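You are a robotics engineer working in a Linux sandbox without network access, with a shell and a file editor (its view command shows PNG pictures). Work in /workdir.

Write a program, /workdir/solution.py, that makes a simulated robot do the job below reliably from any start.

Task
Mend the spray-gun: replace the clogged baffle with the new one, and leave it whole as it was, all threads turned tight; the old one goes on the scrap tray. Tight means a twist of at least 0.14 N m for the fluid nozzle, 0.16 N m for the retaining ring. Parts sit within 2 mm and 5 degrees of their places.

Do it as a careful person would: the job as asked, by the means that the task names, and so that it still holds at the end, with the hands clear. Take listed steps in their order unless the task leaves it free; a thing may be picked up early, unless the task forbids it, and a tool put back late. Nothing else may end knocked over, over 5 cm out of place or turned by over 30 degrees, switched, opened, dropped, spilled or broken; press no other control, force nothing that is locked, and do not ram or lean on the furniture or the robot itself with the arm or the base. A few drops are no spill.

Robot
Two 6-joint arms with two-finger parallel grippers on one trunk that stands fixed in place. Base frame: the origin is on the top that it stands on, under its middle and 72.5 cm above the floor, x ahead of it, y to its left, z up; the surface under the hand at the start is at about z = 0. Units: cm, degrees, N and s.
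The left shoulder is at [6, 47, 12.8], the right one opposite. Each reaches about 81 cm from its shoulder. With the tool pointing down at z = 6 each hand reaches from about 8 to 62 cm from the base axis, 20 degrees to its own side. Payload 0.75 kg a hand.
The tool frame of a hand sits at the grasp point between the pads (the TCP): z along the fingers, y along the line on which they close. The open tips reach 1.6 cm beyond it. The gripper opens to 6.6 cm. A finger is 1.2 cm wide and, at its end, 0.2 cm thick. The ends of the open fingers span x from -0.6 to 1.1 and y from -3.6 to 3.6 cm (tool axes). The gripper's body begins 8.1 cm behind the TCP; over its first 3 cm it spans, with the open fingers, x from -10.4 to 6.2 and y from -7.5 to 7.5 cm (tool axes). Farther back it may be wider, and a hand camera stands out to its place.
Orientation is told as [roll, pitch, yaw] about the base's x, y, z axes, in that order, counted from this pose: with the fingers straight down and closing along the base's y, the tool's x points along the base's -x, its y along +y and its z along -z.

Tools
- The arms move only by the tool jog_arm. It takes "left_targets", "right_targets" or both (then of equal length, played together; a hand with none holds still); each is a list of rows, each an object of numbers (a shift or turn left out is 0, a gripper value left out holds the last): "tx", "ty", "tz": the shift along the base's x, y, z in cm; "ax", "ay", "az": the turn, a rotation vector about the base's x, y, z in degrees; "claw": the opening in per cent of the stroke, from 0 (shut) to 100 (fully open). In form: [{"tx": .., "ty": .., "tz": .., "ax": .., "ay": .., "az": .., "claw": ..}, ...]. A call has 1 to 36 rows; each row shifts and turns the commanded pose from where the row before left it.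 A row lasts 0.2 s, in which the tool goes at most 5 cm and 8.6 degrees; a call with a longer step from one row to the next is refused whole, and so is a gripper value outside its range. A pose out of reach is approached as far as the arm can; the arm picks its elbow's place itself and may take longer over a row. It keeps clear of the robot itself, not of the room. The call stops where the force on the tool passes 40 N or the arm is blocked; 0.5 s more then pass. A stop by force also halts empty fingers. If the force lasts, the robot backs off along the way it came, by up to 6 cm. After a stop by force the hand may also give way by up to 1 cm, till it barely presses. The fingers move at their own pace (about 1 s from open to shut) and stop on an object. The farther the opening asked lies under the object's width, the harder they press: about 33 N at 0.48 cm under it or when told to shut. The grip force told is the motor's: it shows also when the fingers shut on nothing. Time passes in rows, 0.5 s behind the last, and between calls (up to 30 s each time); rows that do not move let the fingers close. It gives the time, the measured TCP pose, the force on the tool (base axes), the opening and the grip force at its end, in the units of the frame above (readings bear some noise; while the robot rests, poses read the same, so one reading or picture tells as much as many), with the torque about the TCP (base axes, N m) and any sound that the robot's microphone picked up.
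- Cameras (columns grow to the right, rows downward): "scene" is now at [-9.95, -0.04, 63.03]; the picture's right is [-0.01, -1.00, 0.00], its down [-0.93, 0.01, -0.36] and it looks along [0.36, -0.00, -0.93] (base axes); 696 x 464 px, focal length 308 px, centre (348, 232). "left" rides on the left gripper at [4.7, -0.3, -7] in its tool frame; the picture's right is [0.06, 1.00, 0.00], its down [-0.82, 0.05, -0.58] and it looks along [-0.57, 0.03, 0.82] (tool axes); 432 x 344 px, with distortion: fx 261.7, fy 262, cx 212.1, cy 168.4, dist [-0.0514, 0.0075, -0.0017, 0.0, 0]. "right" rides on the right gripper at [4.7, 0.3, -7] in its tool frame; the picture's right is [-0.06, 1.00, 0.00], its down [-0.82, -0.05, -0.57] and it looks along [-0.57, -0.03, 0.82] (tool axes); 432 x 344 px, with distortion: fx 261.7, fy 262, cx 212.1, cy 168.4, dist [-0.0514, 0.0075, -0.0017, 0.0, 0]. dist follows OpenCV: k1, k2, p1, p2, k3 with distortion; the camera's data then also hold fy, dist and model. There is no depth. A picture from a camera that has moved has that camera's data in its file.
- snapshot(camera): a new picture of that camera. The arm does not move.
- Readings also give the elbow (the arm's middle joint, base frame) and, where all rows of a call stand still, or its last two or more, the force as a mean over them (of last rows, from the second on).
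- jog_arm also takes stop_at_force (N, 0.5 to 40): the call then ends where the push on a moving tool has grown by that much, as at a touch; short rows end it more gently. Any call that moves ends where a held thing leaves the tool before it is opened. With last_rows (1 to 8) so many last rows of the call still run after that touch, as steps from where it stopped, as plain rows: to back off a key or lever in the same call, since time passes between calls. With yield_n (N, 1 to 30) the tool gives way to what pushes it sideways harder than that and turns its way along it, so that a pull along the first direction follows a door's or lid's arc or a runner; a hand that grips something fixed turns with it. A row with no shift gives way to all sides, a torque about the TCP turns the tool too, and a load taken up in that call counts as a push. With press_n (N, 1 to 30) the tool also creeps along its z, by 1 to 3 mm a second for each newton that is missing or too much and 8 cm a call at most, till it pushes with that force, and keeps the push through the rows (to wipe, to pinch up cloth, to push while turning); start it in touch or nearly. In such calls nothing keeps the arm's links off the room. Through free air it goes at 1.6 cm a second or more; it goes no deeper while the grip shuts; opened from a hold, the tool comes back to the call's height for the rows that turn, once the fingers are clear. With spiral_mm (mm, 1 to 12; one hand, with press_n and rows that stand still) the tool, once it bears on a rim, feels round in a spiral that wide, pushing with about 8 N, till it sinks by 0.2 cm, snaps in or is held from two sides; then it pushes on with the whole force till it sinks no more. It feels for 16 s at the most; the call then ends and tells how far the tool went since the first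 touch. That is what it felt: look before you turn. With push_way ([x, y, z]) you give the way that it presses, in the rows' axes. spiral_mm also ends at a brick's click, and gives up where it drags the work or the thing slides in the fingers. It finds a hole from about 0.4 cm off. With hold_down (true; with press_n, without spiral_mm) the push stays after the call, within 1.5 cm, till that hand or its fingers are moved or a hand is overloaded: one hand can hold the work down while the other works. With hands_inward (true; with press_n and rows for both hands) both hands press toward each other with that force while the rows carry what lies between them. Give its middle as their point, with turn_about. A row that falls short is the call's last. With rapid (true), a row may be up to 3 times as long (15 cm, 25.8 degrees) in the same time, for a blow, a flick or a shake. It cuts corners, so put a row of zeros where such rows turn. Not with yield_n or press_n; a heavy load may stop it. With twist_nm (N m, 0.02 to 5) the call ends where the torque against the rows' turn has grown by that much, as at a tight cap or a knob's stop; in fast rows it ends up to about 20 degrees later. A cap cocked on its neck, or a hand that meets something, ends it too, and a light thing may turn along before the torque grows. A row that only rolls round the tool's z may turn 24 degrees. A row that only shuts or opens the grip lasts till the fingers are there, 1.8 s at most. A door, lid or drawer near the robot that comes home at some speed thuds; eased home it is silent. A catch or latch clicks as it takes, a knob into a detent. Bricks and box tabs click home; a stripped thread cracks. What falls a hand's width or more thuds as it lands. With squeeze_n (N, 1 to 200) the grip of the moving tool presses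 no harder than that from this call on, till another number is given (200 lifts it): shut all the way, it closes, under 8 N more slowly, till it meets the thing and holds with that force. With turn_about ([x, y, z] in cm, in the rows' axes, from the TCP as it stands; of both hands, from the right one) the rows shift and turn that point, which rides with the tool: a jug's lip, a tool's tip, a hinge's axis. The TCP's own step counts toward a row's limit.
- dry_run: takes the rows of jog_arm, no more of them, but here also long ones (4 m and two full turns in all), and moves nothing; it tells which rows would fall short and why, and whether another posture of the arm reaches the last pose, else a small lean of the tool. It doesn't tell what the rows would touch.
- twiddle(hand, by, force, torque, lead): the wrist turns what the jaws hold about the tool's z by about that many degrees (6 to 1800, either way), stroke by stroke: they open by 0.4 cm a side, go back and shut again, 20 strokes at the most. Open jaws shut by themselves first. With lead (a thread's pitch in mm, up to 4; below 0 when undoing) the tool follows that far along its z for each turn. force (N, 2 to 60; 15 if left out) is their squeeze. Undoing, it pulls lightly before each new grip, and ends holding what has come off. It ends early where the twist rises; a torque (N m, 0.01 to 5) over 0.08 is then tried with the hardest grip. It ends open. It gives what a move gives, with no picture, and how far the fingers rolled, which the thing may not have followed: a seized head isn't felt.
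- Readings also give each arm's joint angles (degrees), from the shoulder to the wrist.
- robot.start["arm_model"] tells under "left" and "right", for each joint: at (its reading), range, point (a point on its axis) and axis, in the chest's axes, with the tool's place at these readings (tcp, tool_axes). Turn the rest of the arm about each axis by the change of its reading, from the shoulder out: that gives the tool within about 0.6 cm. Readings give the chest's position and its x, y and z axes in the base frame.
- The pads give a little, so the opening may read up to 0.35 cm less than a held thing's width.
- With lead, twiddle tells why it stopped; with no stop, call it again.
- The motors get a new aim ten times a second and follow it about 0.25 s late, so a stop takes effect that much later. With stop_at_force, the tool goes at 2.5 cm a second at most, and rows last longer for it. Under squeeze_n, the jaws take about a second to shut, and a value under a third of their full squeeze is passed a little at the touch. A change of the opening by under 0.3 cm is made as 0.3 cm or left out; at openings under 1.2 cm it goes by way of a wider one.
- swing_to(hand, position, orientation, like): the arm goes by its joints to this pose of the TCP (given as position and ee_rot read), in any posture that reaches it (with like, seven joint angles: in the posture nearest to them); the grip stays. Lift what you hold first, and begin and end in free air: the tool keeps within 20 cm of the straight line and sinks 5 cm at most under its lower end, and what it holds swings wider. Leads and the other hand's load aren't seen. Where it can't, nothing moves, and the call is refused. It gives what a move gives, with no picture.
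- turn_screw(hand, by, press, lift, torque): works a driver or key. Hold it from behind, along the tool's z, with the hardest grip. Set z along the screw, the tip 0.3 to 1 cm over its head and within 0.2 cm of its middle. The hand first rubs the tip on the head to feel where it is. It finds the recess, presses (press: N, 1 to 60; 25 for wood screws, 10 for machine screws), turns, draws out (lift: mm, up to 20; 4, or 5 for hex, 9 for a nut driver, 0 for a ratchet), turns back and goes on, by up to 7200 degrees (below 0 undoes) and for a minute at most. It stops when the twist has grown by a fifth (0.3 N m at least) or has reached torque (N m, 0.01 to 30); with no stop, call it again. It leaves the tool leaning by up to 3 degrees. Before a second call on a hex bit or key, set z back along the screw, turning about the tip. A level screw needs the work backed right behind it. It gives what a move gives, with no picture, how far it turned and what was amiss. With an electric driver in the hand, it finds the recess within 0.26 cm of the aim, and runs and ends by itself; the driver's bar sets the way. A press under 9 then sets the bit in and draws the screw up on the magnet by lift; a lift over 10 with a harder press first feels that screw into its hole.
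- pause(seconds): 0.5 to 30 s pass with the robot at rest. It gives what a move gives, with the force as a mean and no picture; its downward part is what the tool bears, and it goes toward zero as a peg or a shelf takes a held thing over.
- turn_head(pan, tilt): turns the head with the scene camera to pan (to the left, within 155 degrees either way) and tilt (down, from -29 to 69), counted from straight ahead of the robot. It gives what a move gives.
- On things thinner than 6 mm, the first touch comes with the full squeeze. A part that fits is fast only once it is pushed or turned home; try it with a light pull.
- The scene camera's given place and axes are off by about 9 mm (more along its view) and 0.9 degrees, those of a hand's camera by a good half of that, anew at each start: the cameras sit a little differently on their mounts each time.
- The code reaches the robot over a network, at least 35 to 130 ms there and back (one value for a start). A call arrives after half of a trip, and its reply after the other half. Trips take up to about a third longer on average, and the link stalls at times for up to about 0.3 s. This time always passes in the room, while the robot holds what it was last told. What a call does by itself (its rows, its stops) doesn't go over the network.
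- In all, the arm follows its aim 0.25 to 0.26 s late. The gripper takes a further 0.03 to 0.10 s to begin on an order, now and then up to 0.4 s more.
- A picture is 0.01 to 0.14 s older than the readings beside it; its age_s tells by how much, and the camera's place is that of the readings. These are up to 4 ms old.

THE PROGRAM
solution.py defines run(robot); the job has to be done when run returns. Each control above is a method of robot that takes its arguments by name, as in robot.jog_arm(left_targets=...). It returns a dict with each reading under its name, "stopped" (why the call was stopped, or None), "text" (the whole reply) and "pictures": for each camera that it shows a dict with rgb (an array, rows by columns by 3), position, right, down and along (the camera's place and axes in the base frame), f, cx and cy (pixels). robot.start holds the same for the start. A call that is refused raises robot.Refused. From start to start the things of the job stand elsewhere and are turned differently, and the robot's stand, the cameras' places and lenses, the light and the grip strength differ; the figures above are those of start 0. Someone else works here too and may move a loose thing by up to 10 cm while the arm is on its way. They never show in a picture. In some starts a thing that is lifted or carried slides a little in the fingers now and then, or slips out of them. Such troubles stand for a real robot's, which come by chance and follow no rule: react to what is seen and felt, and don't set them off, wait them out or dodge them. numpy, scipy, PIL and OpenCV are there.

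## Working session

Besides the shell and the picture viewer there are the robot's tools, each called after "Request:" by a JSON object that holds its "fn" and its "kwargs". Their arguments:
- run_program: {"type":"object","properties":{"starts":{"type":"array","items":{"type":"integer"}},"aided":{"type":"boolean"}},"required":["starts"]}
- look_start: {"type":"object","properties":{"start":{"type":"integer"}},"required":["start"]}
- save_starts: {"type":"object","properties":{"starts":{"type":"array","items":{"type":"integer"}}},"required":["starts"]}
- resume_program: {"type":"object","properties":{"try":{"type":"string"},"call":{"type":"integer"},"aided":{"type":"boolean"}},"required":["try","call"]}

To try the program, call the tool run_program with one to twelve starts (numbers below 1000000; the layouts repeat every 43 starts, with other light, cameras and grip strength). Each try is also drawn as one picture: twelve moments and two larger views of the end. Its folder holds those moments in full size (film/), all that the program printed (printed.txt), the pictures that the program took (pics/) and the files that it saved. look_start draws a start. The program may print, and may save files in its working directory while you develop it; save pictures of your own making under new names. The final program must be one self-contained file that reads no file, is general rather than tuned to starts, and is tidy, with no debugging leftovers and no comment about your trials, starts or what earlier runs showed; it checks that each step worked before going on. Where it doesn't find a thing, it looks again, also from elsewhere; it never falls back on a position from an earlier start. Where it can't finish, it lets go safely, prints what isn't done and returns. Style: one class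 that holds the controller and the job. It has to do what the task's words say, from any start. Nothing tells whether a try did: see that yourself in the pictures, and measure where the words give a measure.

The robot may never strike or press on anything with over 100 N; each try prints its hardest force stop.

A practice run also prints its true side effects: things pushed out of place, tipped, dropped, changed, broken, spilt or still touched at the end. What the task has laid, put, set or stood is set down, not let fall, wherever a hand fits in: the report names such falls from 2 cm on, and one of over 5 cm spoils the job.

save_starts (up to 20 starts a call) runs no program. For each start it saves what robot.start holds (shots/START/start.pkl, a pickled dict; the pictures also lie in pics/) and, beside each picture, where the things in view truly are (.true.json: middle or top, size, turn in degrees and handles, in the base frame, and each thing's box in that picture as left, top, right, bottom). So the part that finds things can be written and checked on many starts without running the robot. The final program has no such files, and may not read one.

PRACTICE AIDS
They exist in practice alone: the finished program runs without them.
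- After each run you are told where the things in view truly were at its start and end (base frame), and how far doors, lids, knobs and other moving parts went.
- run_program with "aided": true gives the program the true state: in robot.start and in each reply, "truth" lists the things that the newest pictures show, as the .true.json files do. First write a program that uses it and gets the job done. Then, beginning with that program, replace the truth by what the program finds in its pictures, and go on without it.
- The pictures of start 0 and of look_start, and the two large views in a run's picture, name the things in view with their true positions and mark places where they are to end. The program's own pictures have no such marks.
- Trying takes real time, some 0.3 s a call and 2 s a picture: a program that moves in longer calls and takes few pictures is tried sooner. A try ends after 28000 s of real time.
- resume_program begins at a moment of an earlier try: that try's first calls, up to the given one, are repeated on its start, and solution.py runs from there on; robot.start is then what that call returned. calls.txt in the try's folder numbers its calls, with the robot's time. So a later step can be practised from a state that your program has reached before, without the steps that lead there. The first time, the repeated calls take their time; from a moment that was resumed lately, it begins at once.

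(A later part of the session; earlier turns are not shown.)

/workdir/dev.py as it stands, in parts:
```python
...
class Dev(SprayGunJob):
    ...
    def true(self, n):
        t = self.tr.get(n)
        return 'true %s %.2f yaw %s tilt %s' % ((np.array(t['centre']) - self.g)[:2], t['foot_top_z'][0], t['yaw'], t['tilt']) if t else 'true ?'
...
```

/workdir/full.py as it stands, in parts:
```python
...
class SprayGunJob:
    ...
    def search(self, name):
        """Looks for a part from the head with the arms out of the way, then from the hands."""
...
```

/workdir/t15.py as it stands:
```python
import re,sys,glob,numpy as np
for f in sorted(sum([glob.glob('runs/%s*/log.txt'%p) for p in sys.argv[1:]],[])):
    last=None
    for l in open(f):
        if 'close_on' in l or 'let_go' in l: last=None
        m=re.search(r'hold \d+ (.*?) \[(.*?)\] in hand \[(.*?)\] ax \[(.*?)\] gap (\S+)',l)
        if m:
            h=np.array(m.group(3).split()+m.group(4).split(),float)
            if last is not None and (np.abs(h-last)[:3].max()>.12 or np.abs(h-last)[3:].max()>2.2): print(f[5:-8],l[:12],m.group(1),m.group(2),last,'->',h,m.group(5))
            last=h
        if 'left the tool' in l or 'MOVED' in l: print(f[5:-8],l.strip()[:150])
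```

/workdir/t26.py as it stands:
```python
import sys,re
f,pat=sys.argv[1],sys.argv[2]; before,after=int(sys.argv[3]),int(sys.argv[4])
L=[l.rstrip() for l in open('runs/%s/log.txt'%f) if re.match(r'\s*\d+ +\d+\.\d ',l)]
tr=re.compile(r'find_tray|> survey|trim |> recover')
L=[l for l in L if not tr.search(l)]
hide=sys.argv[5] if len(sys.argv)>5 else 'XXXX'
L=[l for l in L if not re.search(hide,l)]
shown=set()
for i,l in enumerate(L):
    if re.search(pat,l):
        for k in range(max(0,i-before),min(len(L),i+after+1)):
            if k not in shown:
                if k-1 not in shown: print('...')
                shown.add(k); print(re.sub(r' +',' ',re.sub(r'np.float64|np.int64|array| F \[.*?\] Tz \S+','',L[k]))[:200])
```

Request:
{"fn": "run_program", "kwargs": {"starts": [142,143,144,145,146,147,148,149,150,151,152,153], "aided": true}}

```text
start 142: the program ran to its end; ended at 973 s after 685 calls; force stops 0; side effects: none; picture: runs/023_start142/film.png
truly, at the start (base frame, cm): new baffle middle [23.1, 16.9, 0.6], turned 180.0 degrees; air cap middle [22.0, 4.0, 15.3], turned -90.0 degrees; retaining ring middle [22.0, 4.0, 12.7], turned -90.0 degrees; scrap tray middle [10.9, -20.6, 1.4], turned 144.0 degrees; leaflet middle [45.2, -3.0, 13.3], turned -95.0 degrees
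truly, at the end (base frame, cm): air cap middle [22.0, 4.0, 15.3], turned -90.0 degrees; fluid nozzle middle [22.0, 4.0, 14.8], turned 108.0 degrees; retaining ring middle [22.0, 4.0, 12.7], turned 90.0 degrees; clogged baffle middle [10.7, -20.7, 1.0], turned -107.0 degrees; scrap tray middle [10.9, -20.6, 1.4], turned 144.0 degrees
end 685 ['new baffle', 'seal ring', 'fluid nozzle', 'air cap', 'retaining ring'] False True

start 143: the program ran to its end; ended at 887 s after 654 calls; force stops 0; side effects: none; picture: runs/023_start143/film.png
truly, at the start (base frame, cm): new baffle middle [11.6, 26.6, 0.6], turned 162.0 degrees; air cap middle [22.0, 4.0, 15.3], turned -90.0 degrees; fluid nozzle middle [22.0, 4.0, 14.8], turned -90.0 degrees; retaining ring middle [22.0, 4.0, 12.7], turned -90.0 degrees; scrap tray middle [19.9, -20.9, 1.4], turned 139.0 degrees; leaflet middle [55.8, 16.2, 13.3], turned -86.0 degrees
truly, at the end (base frame, cm): air cap middle [22.0, 4.0, 15.3], turned -88.0 degrees; fluid nozzle middle [22.0, 4.0, 14.9], turned 107.0 degrees; retaining ring middle [22.0, 4.0, 12.7], turned 89.0 degrees; clogged baffle middle [19.9, -21.1, 1.0], turned -109.0 degrees; scrap tray middle [19.9, -20.9, 1.4], turned 139.0 degrees
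end 654 ['new baffle', 'seal ring', 'fluid nozzle', 'air cap', 'retaining ring'] False True

start 144: the program ran to its end; ended at 956 s after 688 calls; force stops 0; side effects: none; picture: runs/023_start144/film.png
truly, at the start (base frame, cm): new baffle middle [21.4, 27.3, 0.6], turned -35.0 degrees; air cap middle [17.0, 4.0, 15.3], turned -90.0 degrees; retaining ring middle [17.0, 4.0, 12.7], turned -90.0 degrees; scrap tray middle [26.2, -22.2, 1.4], turned 52.0 degrees; leaflet middle [39.5, 12.7, 13.3], turned -95.0 degrees
truly, at the end (base frame, cm): air cap middle [17.0, 4.0, 15.3], turned 89.0 degrees; fluid nozzle middle [17.0, 4.0, 14.9], turned 111.0 degrees; retaining ring middle [17.0, 4.0, 12.7], turned 91.0 degrees; clogged baffle middle [26.3, -21.8, 1.0], turned -108.0 degrees; scrap tray middle [26.2, -22.2, 1.4], turned 52.0 degrees; leaflet middle [39.5, 12.7, 13.3], turned -95.0 degrees
end 688 ['new baffle', 'seal ring', 'fluid nozzle', 'air cap', 'retaining ring'] False True

start 145: the program ran to its end; ended at 942 s after 658 calls; force stops 0; side effects: none; picture: runs/023_start145/film.png
truly, at the start (base frame, cm): new baffle middle [14.7, 23.3, 0.6], turned 88.0 degrees; air cap middle [12.0, 4.0, 15.3], turned -90.0 degrees; retaining ring middle [12.0, 4.0, 12.7], turned -90.0 degrees; scrap tray middle [9.1, -25.2, 1.4], turned 96.0 degrees; leaflet middle [41.6, 13.8, 13.3], turned -94.0 degrees
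truly, at the end (base frame, cm): air cap middle [12.0, 4.0, 15.3], turned -90.0 degrees; fluid nozzle middle [12.0, 4.0, 14.8], turned 100.0 degrees; retaining ring middle [12.0, 4.0, 12.7], turned 90.0 degrees; clogged baffle middle [9.0, -25.4, 1.0], turned -109.0 degrees; scrap tray middle [9.1, -25.0, 1.4], turned 96.0 degrees; leaflet middle [41.6, 13.8, 13.3], turned -94.0 degrees
end 658 ['new baffle', 'seal ring', 'fluid nozzle', 'air cap', 'retaining ring'] False True

start 146: the program ran to its end; ended at 938 s after 678 calls; force stops 0; side effects: none; picture: runs/023_start146/film.png
truly, at the start (base frame, cm): new baffle middle [22.3, 26.9, 0.6], turned -168.0 degrees; air cap middle [22.0, 4.0, 15.3], turned -90.0 degrees; retaining ring middle [22.0, 4.0, 12.7], turned -90.0 degrees; scrap tray middle [14.8, -23.2, 1.4], turned 40.0 degrees; leaflet middle [51.0, -7.2, 13.3], turned -94.0 degrees
truly, at the end (base frame, cm): air cap middle [22.0, 3.9, 15.3], turned -91.0 degrees; fluid nozzle middle [22.0, 4.0, 14.8], turned 108.0 degrees; retaining ring middle [22.0, 4.0, 12.7], turned 103.0 degrees; clogged baffle middle [15.5, -22.8, 1.0], turned -109.0 degrees; scrap tray middle [14.8, -23.2, 1.4], turned 40.0 degrees
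end 678 ['new baffle', 'seal ring', 'fluid nozzle', 'air cap', 'retaining ring'] False True

start 147: the program ran to its end; ended at 991 s after 721 calls; force stops 0; side effects: none; picture: runs/023_start147/film.png
truly, at the start (base frame, cm): new baffle middle [33.5, 13.2, 0.6], turned 95.0 degrees; air cap middle [27.0, 4.0, 15.3], turned -90.0 degrees; fluid nozzle middle [27.0, 4.0, 14.8], turned -90.0 degrees; retaining ring middle [27.0, 4.0, 12.7], turned -90.0 degrees; scrap tray middle [34.5, -20.8, 1.4], turned 142.0 degrees; leaflet middle [58.4, 12.3, 13.3], turned -81.0 degrees
truly, at the end (base frame, cm): air cap middle [27.0, 4.0, 15.3], turned -89.0 degrees; fluid nozzle middle [27.0, 4.0, 14.9], turned 108.0 degrees; retaining ring middle [27.0, 4.0, 12.7], turned 90.0 degrees; clogged baffle middle [34.2, -21.1, 1.0], turned -110.0 degrees; scrap tray middle [34.4, -20.7, 1.4], turned 142.0 degrees
end 721 ['new baffle', 'seal ring', 'fluid nozzle', 'air cap', 'retaining ring'] False True

start 148: the program ran to its end; ended at 936 s after 648 calls; force stops 0; side effects: none; picture: runs/023_start148/film.png
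truly, at the start (base frame, cm): new baffle middle [12.0, 22.0, 0.6], turned -32.0 degrees; air cap middle [12.0, 9.0, 15.3], turned -90.0 degrees; retaining ring middle [12.0, 9.0, 12.7], turned -90.0 degrees; scrap tray middle [8.8, -23.6, 1.4], turned 160.0 degrees; leaflet middle [33.2, 7.2, 13.3], turned -78.0 degrees
truly, at the end (base frame, cm): air cap middle [12.0, 9.0, 15.3], turned -91.0 degrees; fluid nozzle middle [12.0, 9.0, 14.8], turned 110.0 degrees; retaining ring middle [12.0, 9.0, 12.7], turned 89.0 degrees; clogged baffle middle [8.7, -24.0, 1.0], turned -106.0 degrees; scrap tray middle [8.8, -23.6, 1.4], turned 160.0 degrees; leaflet middle [33.2, 7.2, 13.3], turned -78.0 degrees
end 648 ['new baffle', 'seal ring', 'fluid nozzle', 'air cap', 'retaining ring'] False True

start 149: the program ran to its end; ended at 897 s after 616 calls; force stops 0; side effects: none; picture: runs/023_start149/film.png
truly, at the start (base frame, cm): new baffle middle [8.2, 14.3, 0.6], turned -61.0 degrees; air cap middle [22.0, 9.0, 15.3], turned -90.0 degrees; retaining ring middle [22.0, 9.0, 12.7], turned -90.0 degrees; scrap tray middle [13.0, -14.9, 1.4], turned 61.0 degrees; leaflet middle [45.6, 2.4, 13.3], turned -94.0 degrees
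truly, at the end (base frame, cm): air cap middle [22.0, 9.0, 15.3], turned -91.0 degrees; fluid nozzle middle [22.0, 9.0, 14.8], turned 108.0 degrees; retaining ring middle [22.0, 9.0, 12.7], turned 104.0 degrees; clogged baffle middle [12.8, -15.1, 1.0], turned -108.0 degrees; scrap tray middle [13.0, -14.9, 1.4], turned 61.0 degrees
end 616 ['new baffle', 'seal ring', 'fluid nozzle', 'air cap', 'retaining ring'] False True

start 150: the program ran to its end; ended at 931 s after 641 calls; force stops 0; side effects: none; picture: runs/023_start150/film.png
truly, at the start (base frame, cm): new baffle middle [15.6, 19.3, 0.6], turned -6.0 degrees; air cap middle [22.0, 9.0, 15.3], turned -90.0 degrees; retaining ring middle [22.0, 9.0, 12.7], turned -90.0 degrees; scrap tray middle [35.0, -16.6, 1.4], turned 49.0 degrees; leaflet middle [49.0, 16.0, 13.3], turned -85.0 degrees
truly, at the end (base frame, cm): air cap middle [22.0, 9.0, 15.3], turned -90.0 degrees; fluid nozzle middle [22.0, 9.0, 14.8], turned 108.0 degrees; retaining ring middle [22.0, 9.0, 12.7], turned 90.0 degrees; clogged baffle middle [34.8, -16.8, 1.0], turned -109.0 degrees; scrap tray middle [34.9, -16.7, 1.4], turned 49.0 degrees; leaflet middle [49.0, 16.0, 13.3], turned -85.0 degrees
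end 641 ['new baffle', 'seal ring', 'fluid nozzle', 'air cap', 'retaining ring'] False True

start 151: the program ran to its end; ended at 918 s after 649 calls; force stops 0; side effects: none; picture: runs/023_start151/film.png
truly, at the start (base frame, cm): new baffle middle [7.1, 7.1, 0.6], turned 23.0 degrees; air cap middle [22.0, 9.0, 15.3], turned -90.0 degrees; fluid nozzle middle [22.0, 9.0, 14.8], turned -90.0 degrees; retaining ring middle [22.0, 9.0, 12.7], turned -90.0 degrees; scrap tray middle [17.3, -17.9, 1.4], turned 98.0 degrees; leaflet middle [55.3, 18.3, 13.3], turned -99.0 degrees
truly, at the end (base frame, cm): air cap middle [22.0, 9.0, 15.3], turned -90.0 degrees; fluid nozzle middle [22.0, 9.0, 14.9], turned 123.0 degrees; retaining ring middle [22.0, 9.0, 12.7], turned 89.0 degrees; clogged baffle middle [17.2, -18.0, 1.0], turned -109.0 degrees; scrap tray middle [17.3, -17.9, 1.4], turned 98.0 degrees
end 649 ['new baffle', 'seal ring', 'fluid nozzle', 'air cap', 'retaining ring'] False True

start 152: the program ran to its end; ended at 905 s after 630 calls; force stops 0; side effects: none; picture: runs/023_start152/film.png
truly, at the start (base frame, cm): new baffle middle [15.5, 22.2, 0.6], turned -115.0 degrees; air cap middle [12.0, 9.0, 15.3], turned -90.0 degrees; retaining ring middle [12.0, 9.0, 12.7], turned -90.0 degrees; scrap tray middle [3.1, -14.4, 1.4], turned -49.0 degrees; leaflet middle [41.8, 18.5, 13.3], turned -97.0 degrees
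truly, at the end (base frame, cm): air cap middle [12.0, 9.0, 15.3], turned -91.0 degrees; fluid nozzle middle [12.0, 9.0, 14.9], turned 123.0 degrees; retaining ring middle [12.0, 9.0, 12.7], turned 89.0 degrees; clogged baffle middle [2.7, -14.6, 1.0], turned -106.0 degrees; scrap tray middle [3.0, -14.1, 1.4], turned -49.0 degrees; leaflet middle [41.8, 18.5, 13.3], turned -97.0 degrees
end 630 ['new baffle', 'seal ring', 'fluid nozzle', 'air cap', 'retaining ring'] False True

start 153: the program ran to its end; ended at 938 s after 637 calls; force stops 0; side effects: none; picture: runs/023_start153/film.png
truly, at the start (base frame, cm): new baffle middle [21.2, 31.8, 0.6], turned 4.0 degrees; air cap middle [17.0, 4.0, 15.3], turned -90.0 degrees; retaining ring middle [17.0, 4.0, 12.7], turned -90.0 degrees; scrap tray middle [24.0, -20.5, 1.4], turned -139.0 degrees; leaflet middle [48.7, -2.1, 13.3], turned -75.0 degrees
truly, at the end (base frame, cm): air cap middle [17.0, 4.0, 15.3], turned -91.0 degrees; fluid nozzle middle [17.0, 4.0, 14.9], turned 123.0 degrees; retaining ring middle [17.0, 4.0, 12.7], turned 103.0 degrees; clogged baffle middle [23.6, -20.6, 1.0], turned -109.0 degrees; scrap tray middle [24.0, -20.5, 1.4], turned -139.0 degrees
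end 637 ['new baffle', 'seal ring', 'fluid nozzle', 'air cap', 'retaining ring'] False True
```

```bash
cd /workdir && cat > t31.py <<'E'
import pickle,sys,glob,re,numpy as np
for f in sorted(sum((glob.glob('runs/%s*/log.txt'%p) for p in sys.argv[1:]),[])):
    L=[l for l in open(f,errors='ignore')]
    out=[]; cur=[]
    for l in L:
        m=re.search(r' turn (\S+) (\S+) (\S+) -> .* yaw (\S+) .*Tz (\S+)',l)
        if m and float(m[2])<float(m[1]): cur.append((float(m[2]),float(m[4]),float(m[5])))
        m=re.search(r'placed (fluid nozzle|retaining ring) False (\S+) true (\[.*?\]) (\S+) yaw (\S+)',l) or re.search(r'placed (fluid nozzle|retaining ring) False (\S+) true()()()',l)
        if m:
            out.append('%s und %s z %s free %.2f..%.2f last %s'%(m[1][:5],m[2],m[4],min(c[2] for c in cur[:5]),max(c[2] for c in cur[:5]),' '.join('%.2f'%c[2] for c in cur[-7:]))); cur=[]
    print(f[5:17],' | '.join(out))
E
python3 t31.py 023; python3 t15.py 023; python3 t26.py 023_start144 'air cap' 0 0 'scene' | grep -E "locate|best_grasp|hold" | cut -c1-200 | tail -22
```

```text
023_start142 fluid und 0 z 13.80 free 0.03..0.06 last 0.03 0.04 0.07 0.34 0.39 0.41 0.45 | retai und -21 z 10.80 free 0.01..0.07 last 0.21 0.27 0.35 0.34 0.33 0.33 0.77
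023_start143 fluid und 0 z 13.80 free 0.00..0.03 last 0.03 0.04 0.03 0.26 0.33 0.39 0.45 | retai und -26 z 10.80 free 0.04..0.07 last 0.13 0.18 0.26 0.33 0.35 0.38 0.54
023_start144 fluid und 3 z 13.80 free 0.03..0.07 last 0.03 0.05 0.07 0.09 0.33 0.41 0.42 | retai und -21 z 10.80 free 0.02..0.06 last 0.19 0.26 0.34 0.35 0.34 0.34 0.72
023_start145 fluid und -8 z 13.80 free 0.00..0.07 last 0.04 0.04 0.06 0.04 0.09 0.27 0.46 | retai und -18 z 10.80 free 0.04..0.07 last 0.17 0.23 0.28 0.36 0.35 0.33 0.49
023_start146 fluid und 0 z 13.80 free 0.02..0.06 last 0.01 0.03 0.11 0.33 0.33 0.44 0.46 | retai und -8 z 10.80 free 0.01..0.06 last 0.27 0.26 0.29 0.35 0.35 0.32 0.79
023_start147 fluid und 0 z 13.80 free 0.00..0.05 last 0.05 0.06 0.07 0.31 0.39 0.37 0.41 | retai und -23 z 10.80 free 0.01..0.03 last 0.25 0.27 0.29 0.36 0.34 0.30 0.56
023_start148 fluid und 3 z 13.80 free 0.00..0.07 last 0.07 0.05 0.04 0.14 0.35 0.42 0.46 | retai und -16 z 10.80 free 0.03..0.06 last 0.08 0.18 0.22 0.31 0.31 0.38 0.73
023_start149 fluid und 0 z 13.80 free 0.04..0.06 last 0.05 0.02 0.08 0.32 0.43 0.38 0.49 | retai und -8 z 10.80 free 0.02..0.06 last 0.15 0.26 0.28 0.30 0.27 0.36 0.69
023_start150 fluid und 0 z 13.80 free 0.01..0.03 last 0.07 0.04 0.06 0.27 0.35 0.42 0.44 | retai und -21 z 10.80 free 0.03..0.07 last 0.21 0.27 0.31 0.35 0.32 0.36 0.76
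023_start151 fluid und 16 z 13.80 free 0.00..0.07 last 0.07 0.06 0.05 0.30 0.31 0.40 0.45 | retai und -21 z 10.80 free 0.04..0.09 last 0.20 0.24 0.34 0.30 0.33 0.32 0.64
023_start152 fluid und 16 z 13.80 free 0.02..0.08 last 0.04 0.03 0.02 0.26 0.29 0.37 0.42 | retai und -18 z 10.80 free 0.01..0.07 last 0.10 0.19 0.30 0.33 0.33 0.33 0.44
023_start153 fluid und 16 z 13.80 free 0.04..0.06 last 0.07 0.00 0.03 0.27 0.29 0.38 0.46 | retai und -8 z 10.80 free 0.02..0.05 last 0.15 0.26 0.31 0.35 0.30 0.31 0.71
023_start142  108  191.1  air cap 0.59, 0.6 [ 0.22  0.01  2.66  0.24 -0.18] -> [0.13 0.   2.86 0.28 0.19] 2.9
023_start142  207  355.3  seal ring 0.74, 0.82 [ 0.23  0.    2.   -0.35 -0.  ] -> [ 0.11 -0.01  2.16  3.7   0.43] 2.99
023_start142  524  744.3  air cap 0.55, 0.56 [ 0.18  0.01  2.68  1.05 -0.2 ] -> [ 0.19  0.02  2.54  1.8  -0.26] 2.9
023_start143  216  341.6  seal ring 0.9, 0.93 [ 0.24  0.    1.79 -0.05 -0.1 ] -> [ 0.16  0.01  1.92  0.11 -0.09] 2.97
023_start144   76  148.3  retaining ring 0.9, 0.91 [ 0.09 -0.    2.45  0.56 -0.5 ] -> [ 0.17  0.    2.6  -1.51 -0.34] 4.54
023_start144  195  335.5  seal ring 0.73, 0.83 [ 0.22  0.    1.83 -0.02 -0.13] -> [ 0.05  0.02  1.97  4.7  -0.96] 2.98
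023_start144  368  521.6  seal ring 0.8, 0.84 [ 0.24  0.    1.9   0.05 -0.28] -> [ 0.3  -0.    2.18 -0.03 -0.32] 2.9
023_start145  106  187.8  air cap 0.68, 0.68 [ 0.14 -0.    2.6   0.31  0.24] -> [ 0.02  0.03  2.68  1.56 -0.09] 2.88
023_start145  545  766.9  retaining ring 0.68, 0.68 [ 0.22  0.01  2.6  -0.42 -0.25] -> [ 0.26  0.02  2.77 -1.95 -0.3 ] 4.53
023_start146  108  187.0  air cap 0.65, 0.66 [ 0.16 -0.    2.81  0.22 -0.03] -> [ 0.02  0.02  2.97  0.97 -0.02] 2.9
023_start147   76  149.9  retaining ring 0.88, 0.89 [0.16 0.01 2.54 0.61 0.24] -> [ 0.24  0.01  3.   -2.48  0.12] 4.54
023_start147  205  348.0  seal ring 0.9, 0.91 [ 0.39  0.    2.07 -0.6  -0.26] -> [ 0.31  0.02  2.19 -0.56 -0.26] 2.92
023_start147 271  430.0    !! MOVED new baffle [33.5, 13.2, 0.6] [27.2, 15.3, 0.6] 0
023_start147  294  465.7  new baffle 0.59, 0.59 [-3.000e-02  1.000e-02  2.180e+00  1.494e+01 -5.000e-02] -> [ 2.000e-02 -1.000e-02  2.020e+00  1.558e+01 -2.000e-01] 3.2
023_start148  179  315.5  fluid nozzle 0.35, 0.55 [ 0.14  0.    1.94  0.16 -0.04] -> [-0.01 -0.02  2.65  1.35 -0.14] 1.95
023_start148  206  350.4  seal ring 0.74, 0.89 [ 0.22 -0.01  2.   -0.49 -0.  ] -> [ 0.03 -0.03  2.17  5.1   0.72] 2.98
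023_start149  467  683.8  air cap 0.52, 0.53 [ 0.17  0.02  2.69  1.39 -0.08] -> [ 0.28 -0.02  2.57  0.84  0.46] 2.89
023_start150  110  191.9  air cap 0.64, 0.65 [ 0.07 -0.    2.81  0.29  0.33] -> [-0.05  0.02  2.89  1.6  -0.01] 2.9
023_start151  208  346.6  seal ring 0.79, 0.85 [ 0.17 -0.    1.91 -0.35  0.14] -> [ 0.06  0.01  2.05 -0.04  0.02] 2.96
023_start151 276  429.2    !! MOVED new baffle [7.1, 7.1, 0.6] [4.7, 16.5, 0.6] 0
 97 171.6 hold 18 air cap [0.6, 0.37] in hand [-0. 0. 2.51] ax [ 0.19 -0.25] gap 2.88 est [-0.26 0.15 18.56] yaw -1.1 true [-0.2 0.2] 18.60 yaw -90.0 tilt 2
 100 177.5 hold 20 air cap [0.64, 0.64] in hand [-0. -0.01 2.51] ax [0.36 0.08] gap 2.88 est [ 8.15 11.87 6.15] yaw -0.9 true [ 7.8 12.3] 6.20 yaw -90.0 tilt 0
 102 180.4 hold 21 air cap [0.66, 0.66] in hand [-0.1 -0.01 2.57] ax [1.21 0.19] gap 2.88 est [ 7.81 11.88 2.42] yaw -1.3 true [ 7.5 12.4] 2.60 yaw -90.0 tilt 0
 115 192.5 locate 22 left air cap [0.65] (([ 8.13, 12.17, -0.21]), -1, 0) true [ 7.8 12.5] 0.00 yaw -90.0 tilt 0
 490 684.5 best_grasp air cap -> ((-73.15576277290123), 0) p [ 0.08 -0.17 21.48] zax [-0.08 0.43] yaw -95.5 gap 3.56 0.0
 492 688.9 locate 73 left air cap [0.58] (([ 8.14, 12.37, -0.1 ]), 45, 0) true [ 7.8 12.5] 0.00 yaw -90.0 tilt 0
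 494 690.8 locate 74 left air cap [0.53] (([ 8.15, 12.26, -0.22]), 44, 0) true [ 7.8 12.5] 0.00 yaw -90.0 tilt 0
 496 693.4 locate 75 left air cap [0.48] (([ 8.15, 12.21, -0.28]), 45, 0) true [ 7.8 12.5] 0.00 yaw -90.0 tilt 0
 504 700.7 hold 76 air cap [0.47, 0.46] in hand [ 0.25 -0.01 2.57] ax [-0.01 0.17] gap 2.82 est [ 8.14 12.33 4.43] yaw 44.0 true [ 7.8 12.6] 4.60 yaw -90.0 tilt 0
 507 708.8 hold 77 air cap [0.46, 0.46] in hand [0.26 0. 2.59] ax [-0.02 0.24] gap 2.82 est [ 0.03 -0.02 18.88] yaw 178.6 true [ 0. -0.1] 19.10 yaw 45.0 tilt 1
 509 710.5 hold 78 air cap [0.42, 0.42] in hand [ 0.28 -0.01 2.54] ax [-0.01 0.14] gap 2.82 est [ 0.06 -0.16 16.88] yaw 177.0 true [ 0.1 -0.2] 17.00 yaw 45.0 tilt 1
 511 712.3 hold 79 air cap [0.46, 0.47] in hand [0.3 0. 2.53] ax [-0.14 0.07] gap 2.82 est [-0.03 -0.12 15.58] yaw 179.1 true [ 0. -0.1] 15.70 yaw 46.0 tilt 1
```

```bash
cd /workdir && ls && wc -l core.py job.py && cat mk.py && cat x2.py x3.py
```

```text
an1.py
an2.py
an3.py
an4.py
an5.py
an6.py
ba.py
base.py
core.py
core_old.py
core_v2.py
core_v3.py
core_v4.py
core_v5.py
core_v6.py
core_v7.py
core_v8.py
dev.py
dtools.py
e1.py
e2.py
e3.py
e4.py
fall.py
fg.py
fitf.py
fitg.py
fitg2.py
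fn.py
fp.py
full.py
job.py
job_v1.py
job_v2.py
job_v3.py
job_v4.py
job_v5.py
job_v6.py
log.txt
m0.py
mk.py
pics
runs
shots
solution.py
start0
t1.py
t10.py
t11.py
t12.py
t13.py
t14.py
t15.py
t16.py
t17.py
t18.py
t19.py
t2.py
t20.py
t21.py
t22.py
t23.py
t24.py
t25.py
t26.py
t27.py
t28.py
t29.py
t3.py
t30.py
t31.py
t4.py
t5.py
t6.py
t7.py
t8.py
t9.py
tmp
tools.py
vis.py
x1.py
x2.py
x3.py
  515 core.py
  834 job.py
 1349 total
import sys
from tools import truth
src=open('core.py').read()+'\n'+open('job.py').read()
open('full.py','w').write(src)
L={s:truth(s)['new baffle']['centre'][:2] for s in range(20)}
open('solution.py','w').write(src+'\nLAYOUTS=%r\n'%L+open('dev.py').read()+''.join(open(f).read() for f in sys.argv[1:]))
def run(robot):
    J = Dev(robot)
    say('layout', J.layout, J.g)
    try:
        J.run(); print('end', len(J.log), J.fitted, J.loose, J.scrapped())
    except Exception as e:
        say(traceback.format_exc()); print('crashed', len(J.log), repr(e))
    finally: J.save()

class Drop(Dev):
    slips = 0; rng = None; turning = False
    def turn(self, *a, **k):
        self.turning = True
        try: return super().turn(*a, **k)
        finally: self.turning = False
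    def call(self, name, **k):
        if self.rng is None: self.rng = np.random.default_rng(int(1000 * abs(self.now['left_ft_force'][0]) + 77 * sum(self.now['left_position']) + SEED) % 100000)
        for arm in (self.left, self.right):
            rows = k.get(arm.name + '_targets')
            if rows and arm.held and self.holds(arm) and len(rows) >= 4 and not self.turning and self.slips < MOST and not any('claw' in r for r in rows):
                at = self.rng.geometric(RATE) - 1
                if at < len(rows):
                    self.slips += 1
                    at = max(at - 1, 0)
                    rows = [dict(r) for r in rows[:at + 3]]
                    rows[at]['claw'] = 100 * (self.opening(arm) + .7) / STROKE
                    super().call(name, **{arm.name + '_targets': rows})
                    super().call('pause', seconds=1)
                    o = super().call(name, **{arm.name + '_targets': [{'claw': 0}]})
                    super().call('pause', seconds=2); super().call('snapshot', camera='scene')
                    self.say('!! DROP', arm.held, self.tool(arm)[:3, 3], self.fitted, self.opening(arm), self.true(arm.held))
                    return dict(o, stopped='the held thing left the tool')
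        return super().call(name, **k)
SEED, MOST, RATE = 2, 3, 1 / 90
def run(robot):
    J = Drop(robot)
    say('layout', J.layout, J.g)
    try:
        J.run(); print('end', len(J.log), J.slips, J.fitted, J.loose, J.scrapped())
    except Exception as e:
        say(traceback.format_exc()); print('crashed', len(J.log), repr(e))
    finally: J.save()
```

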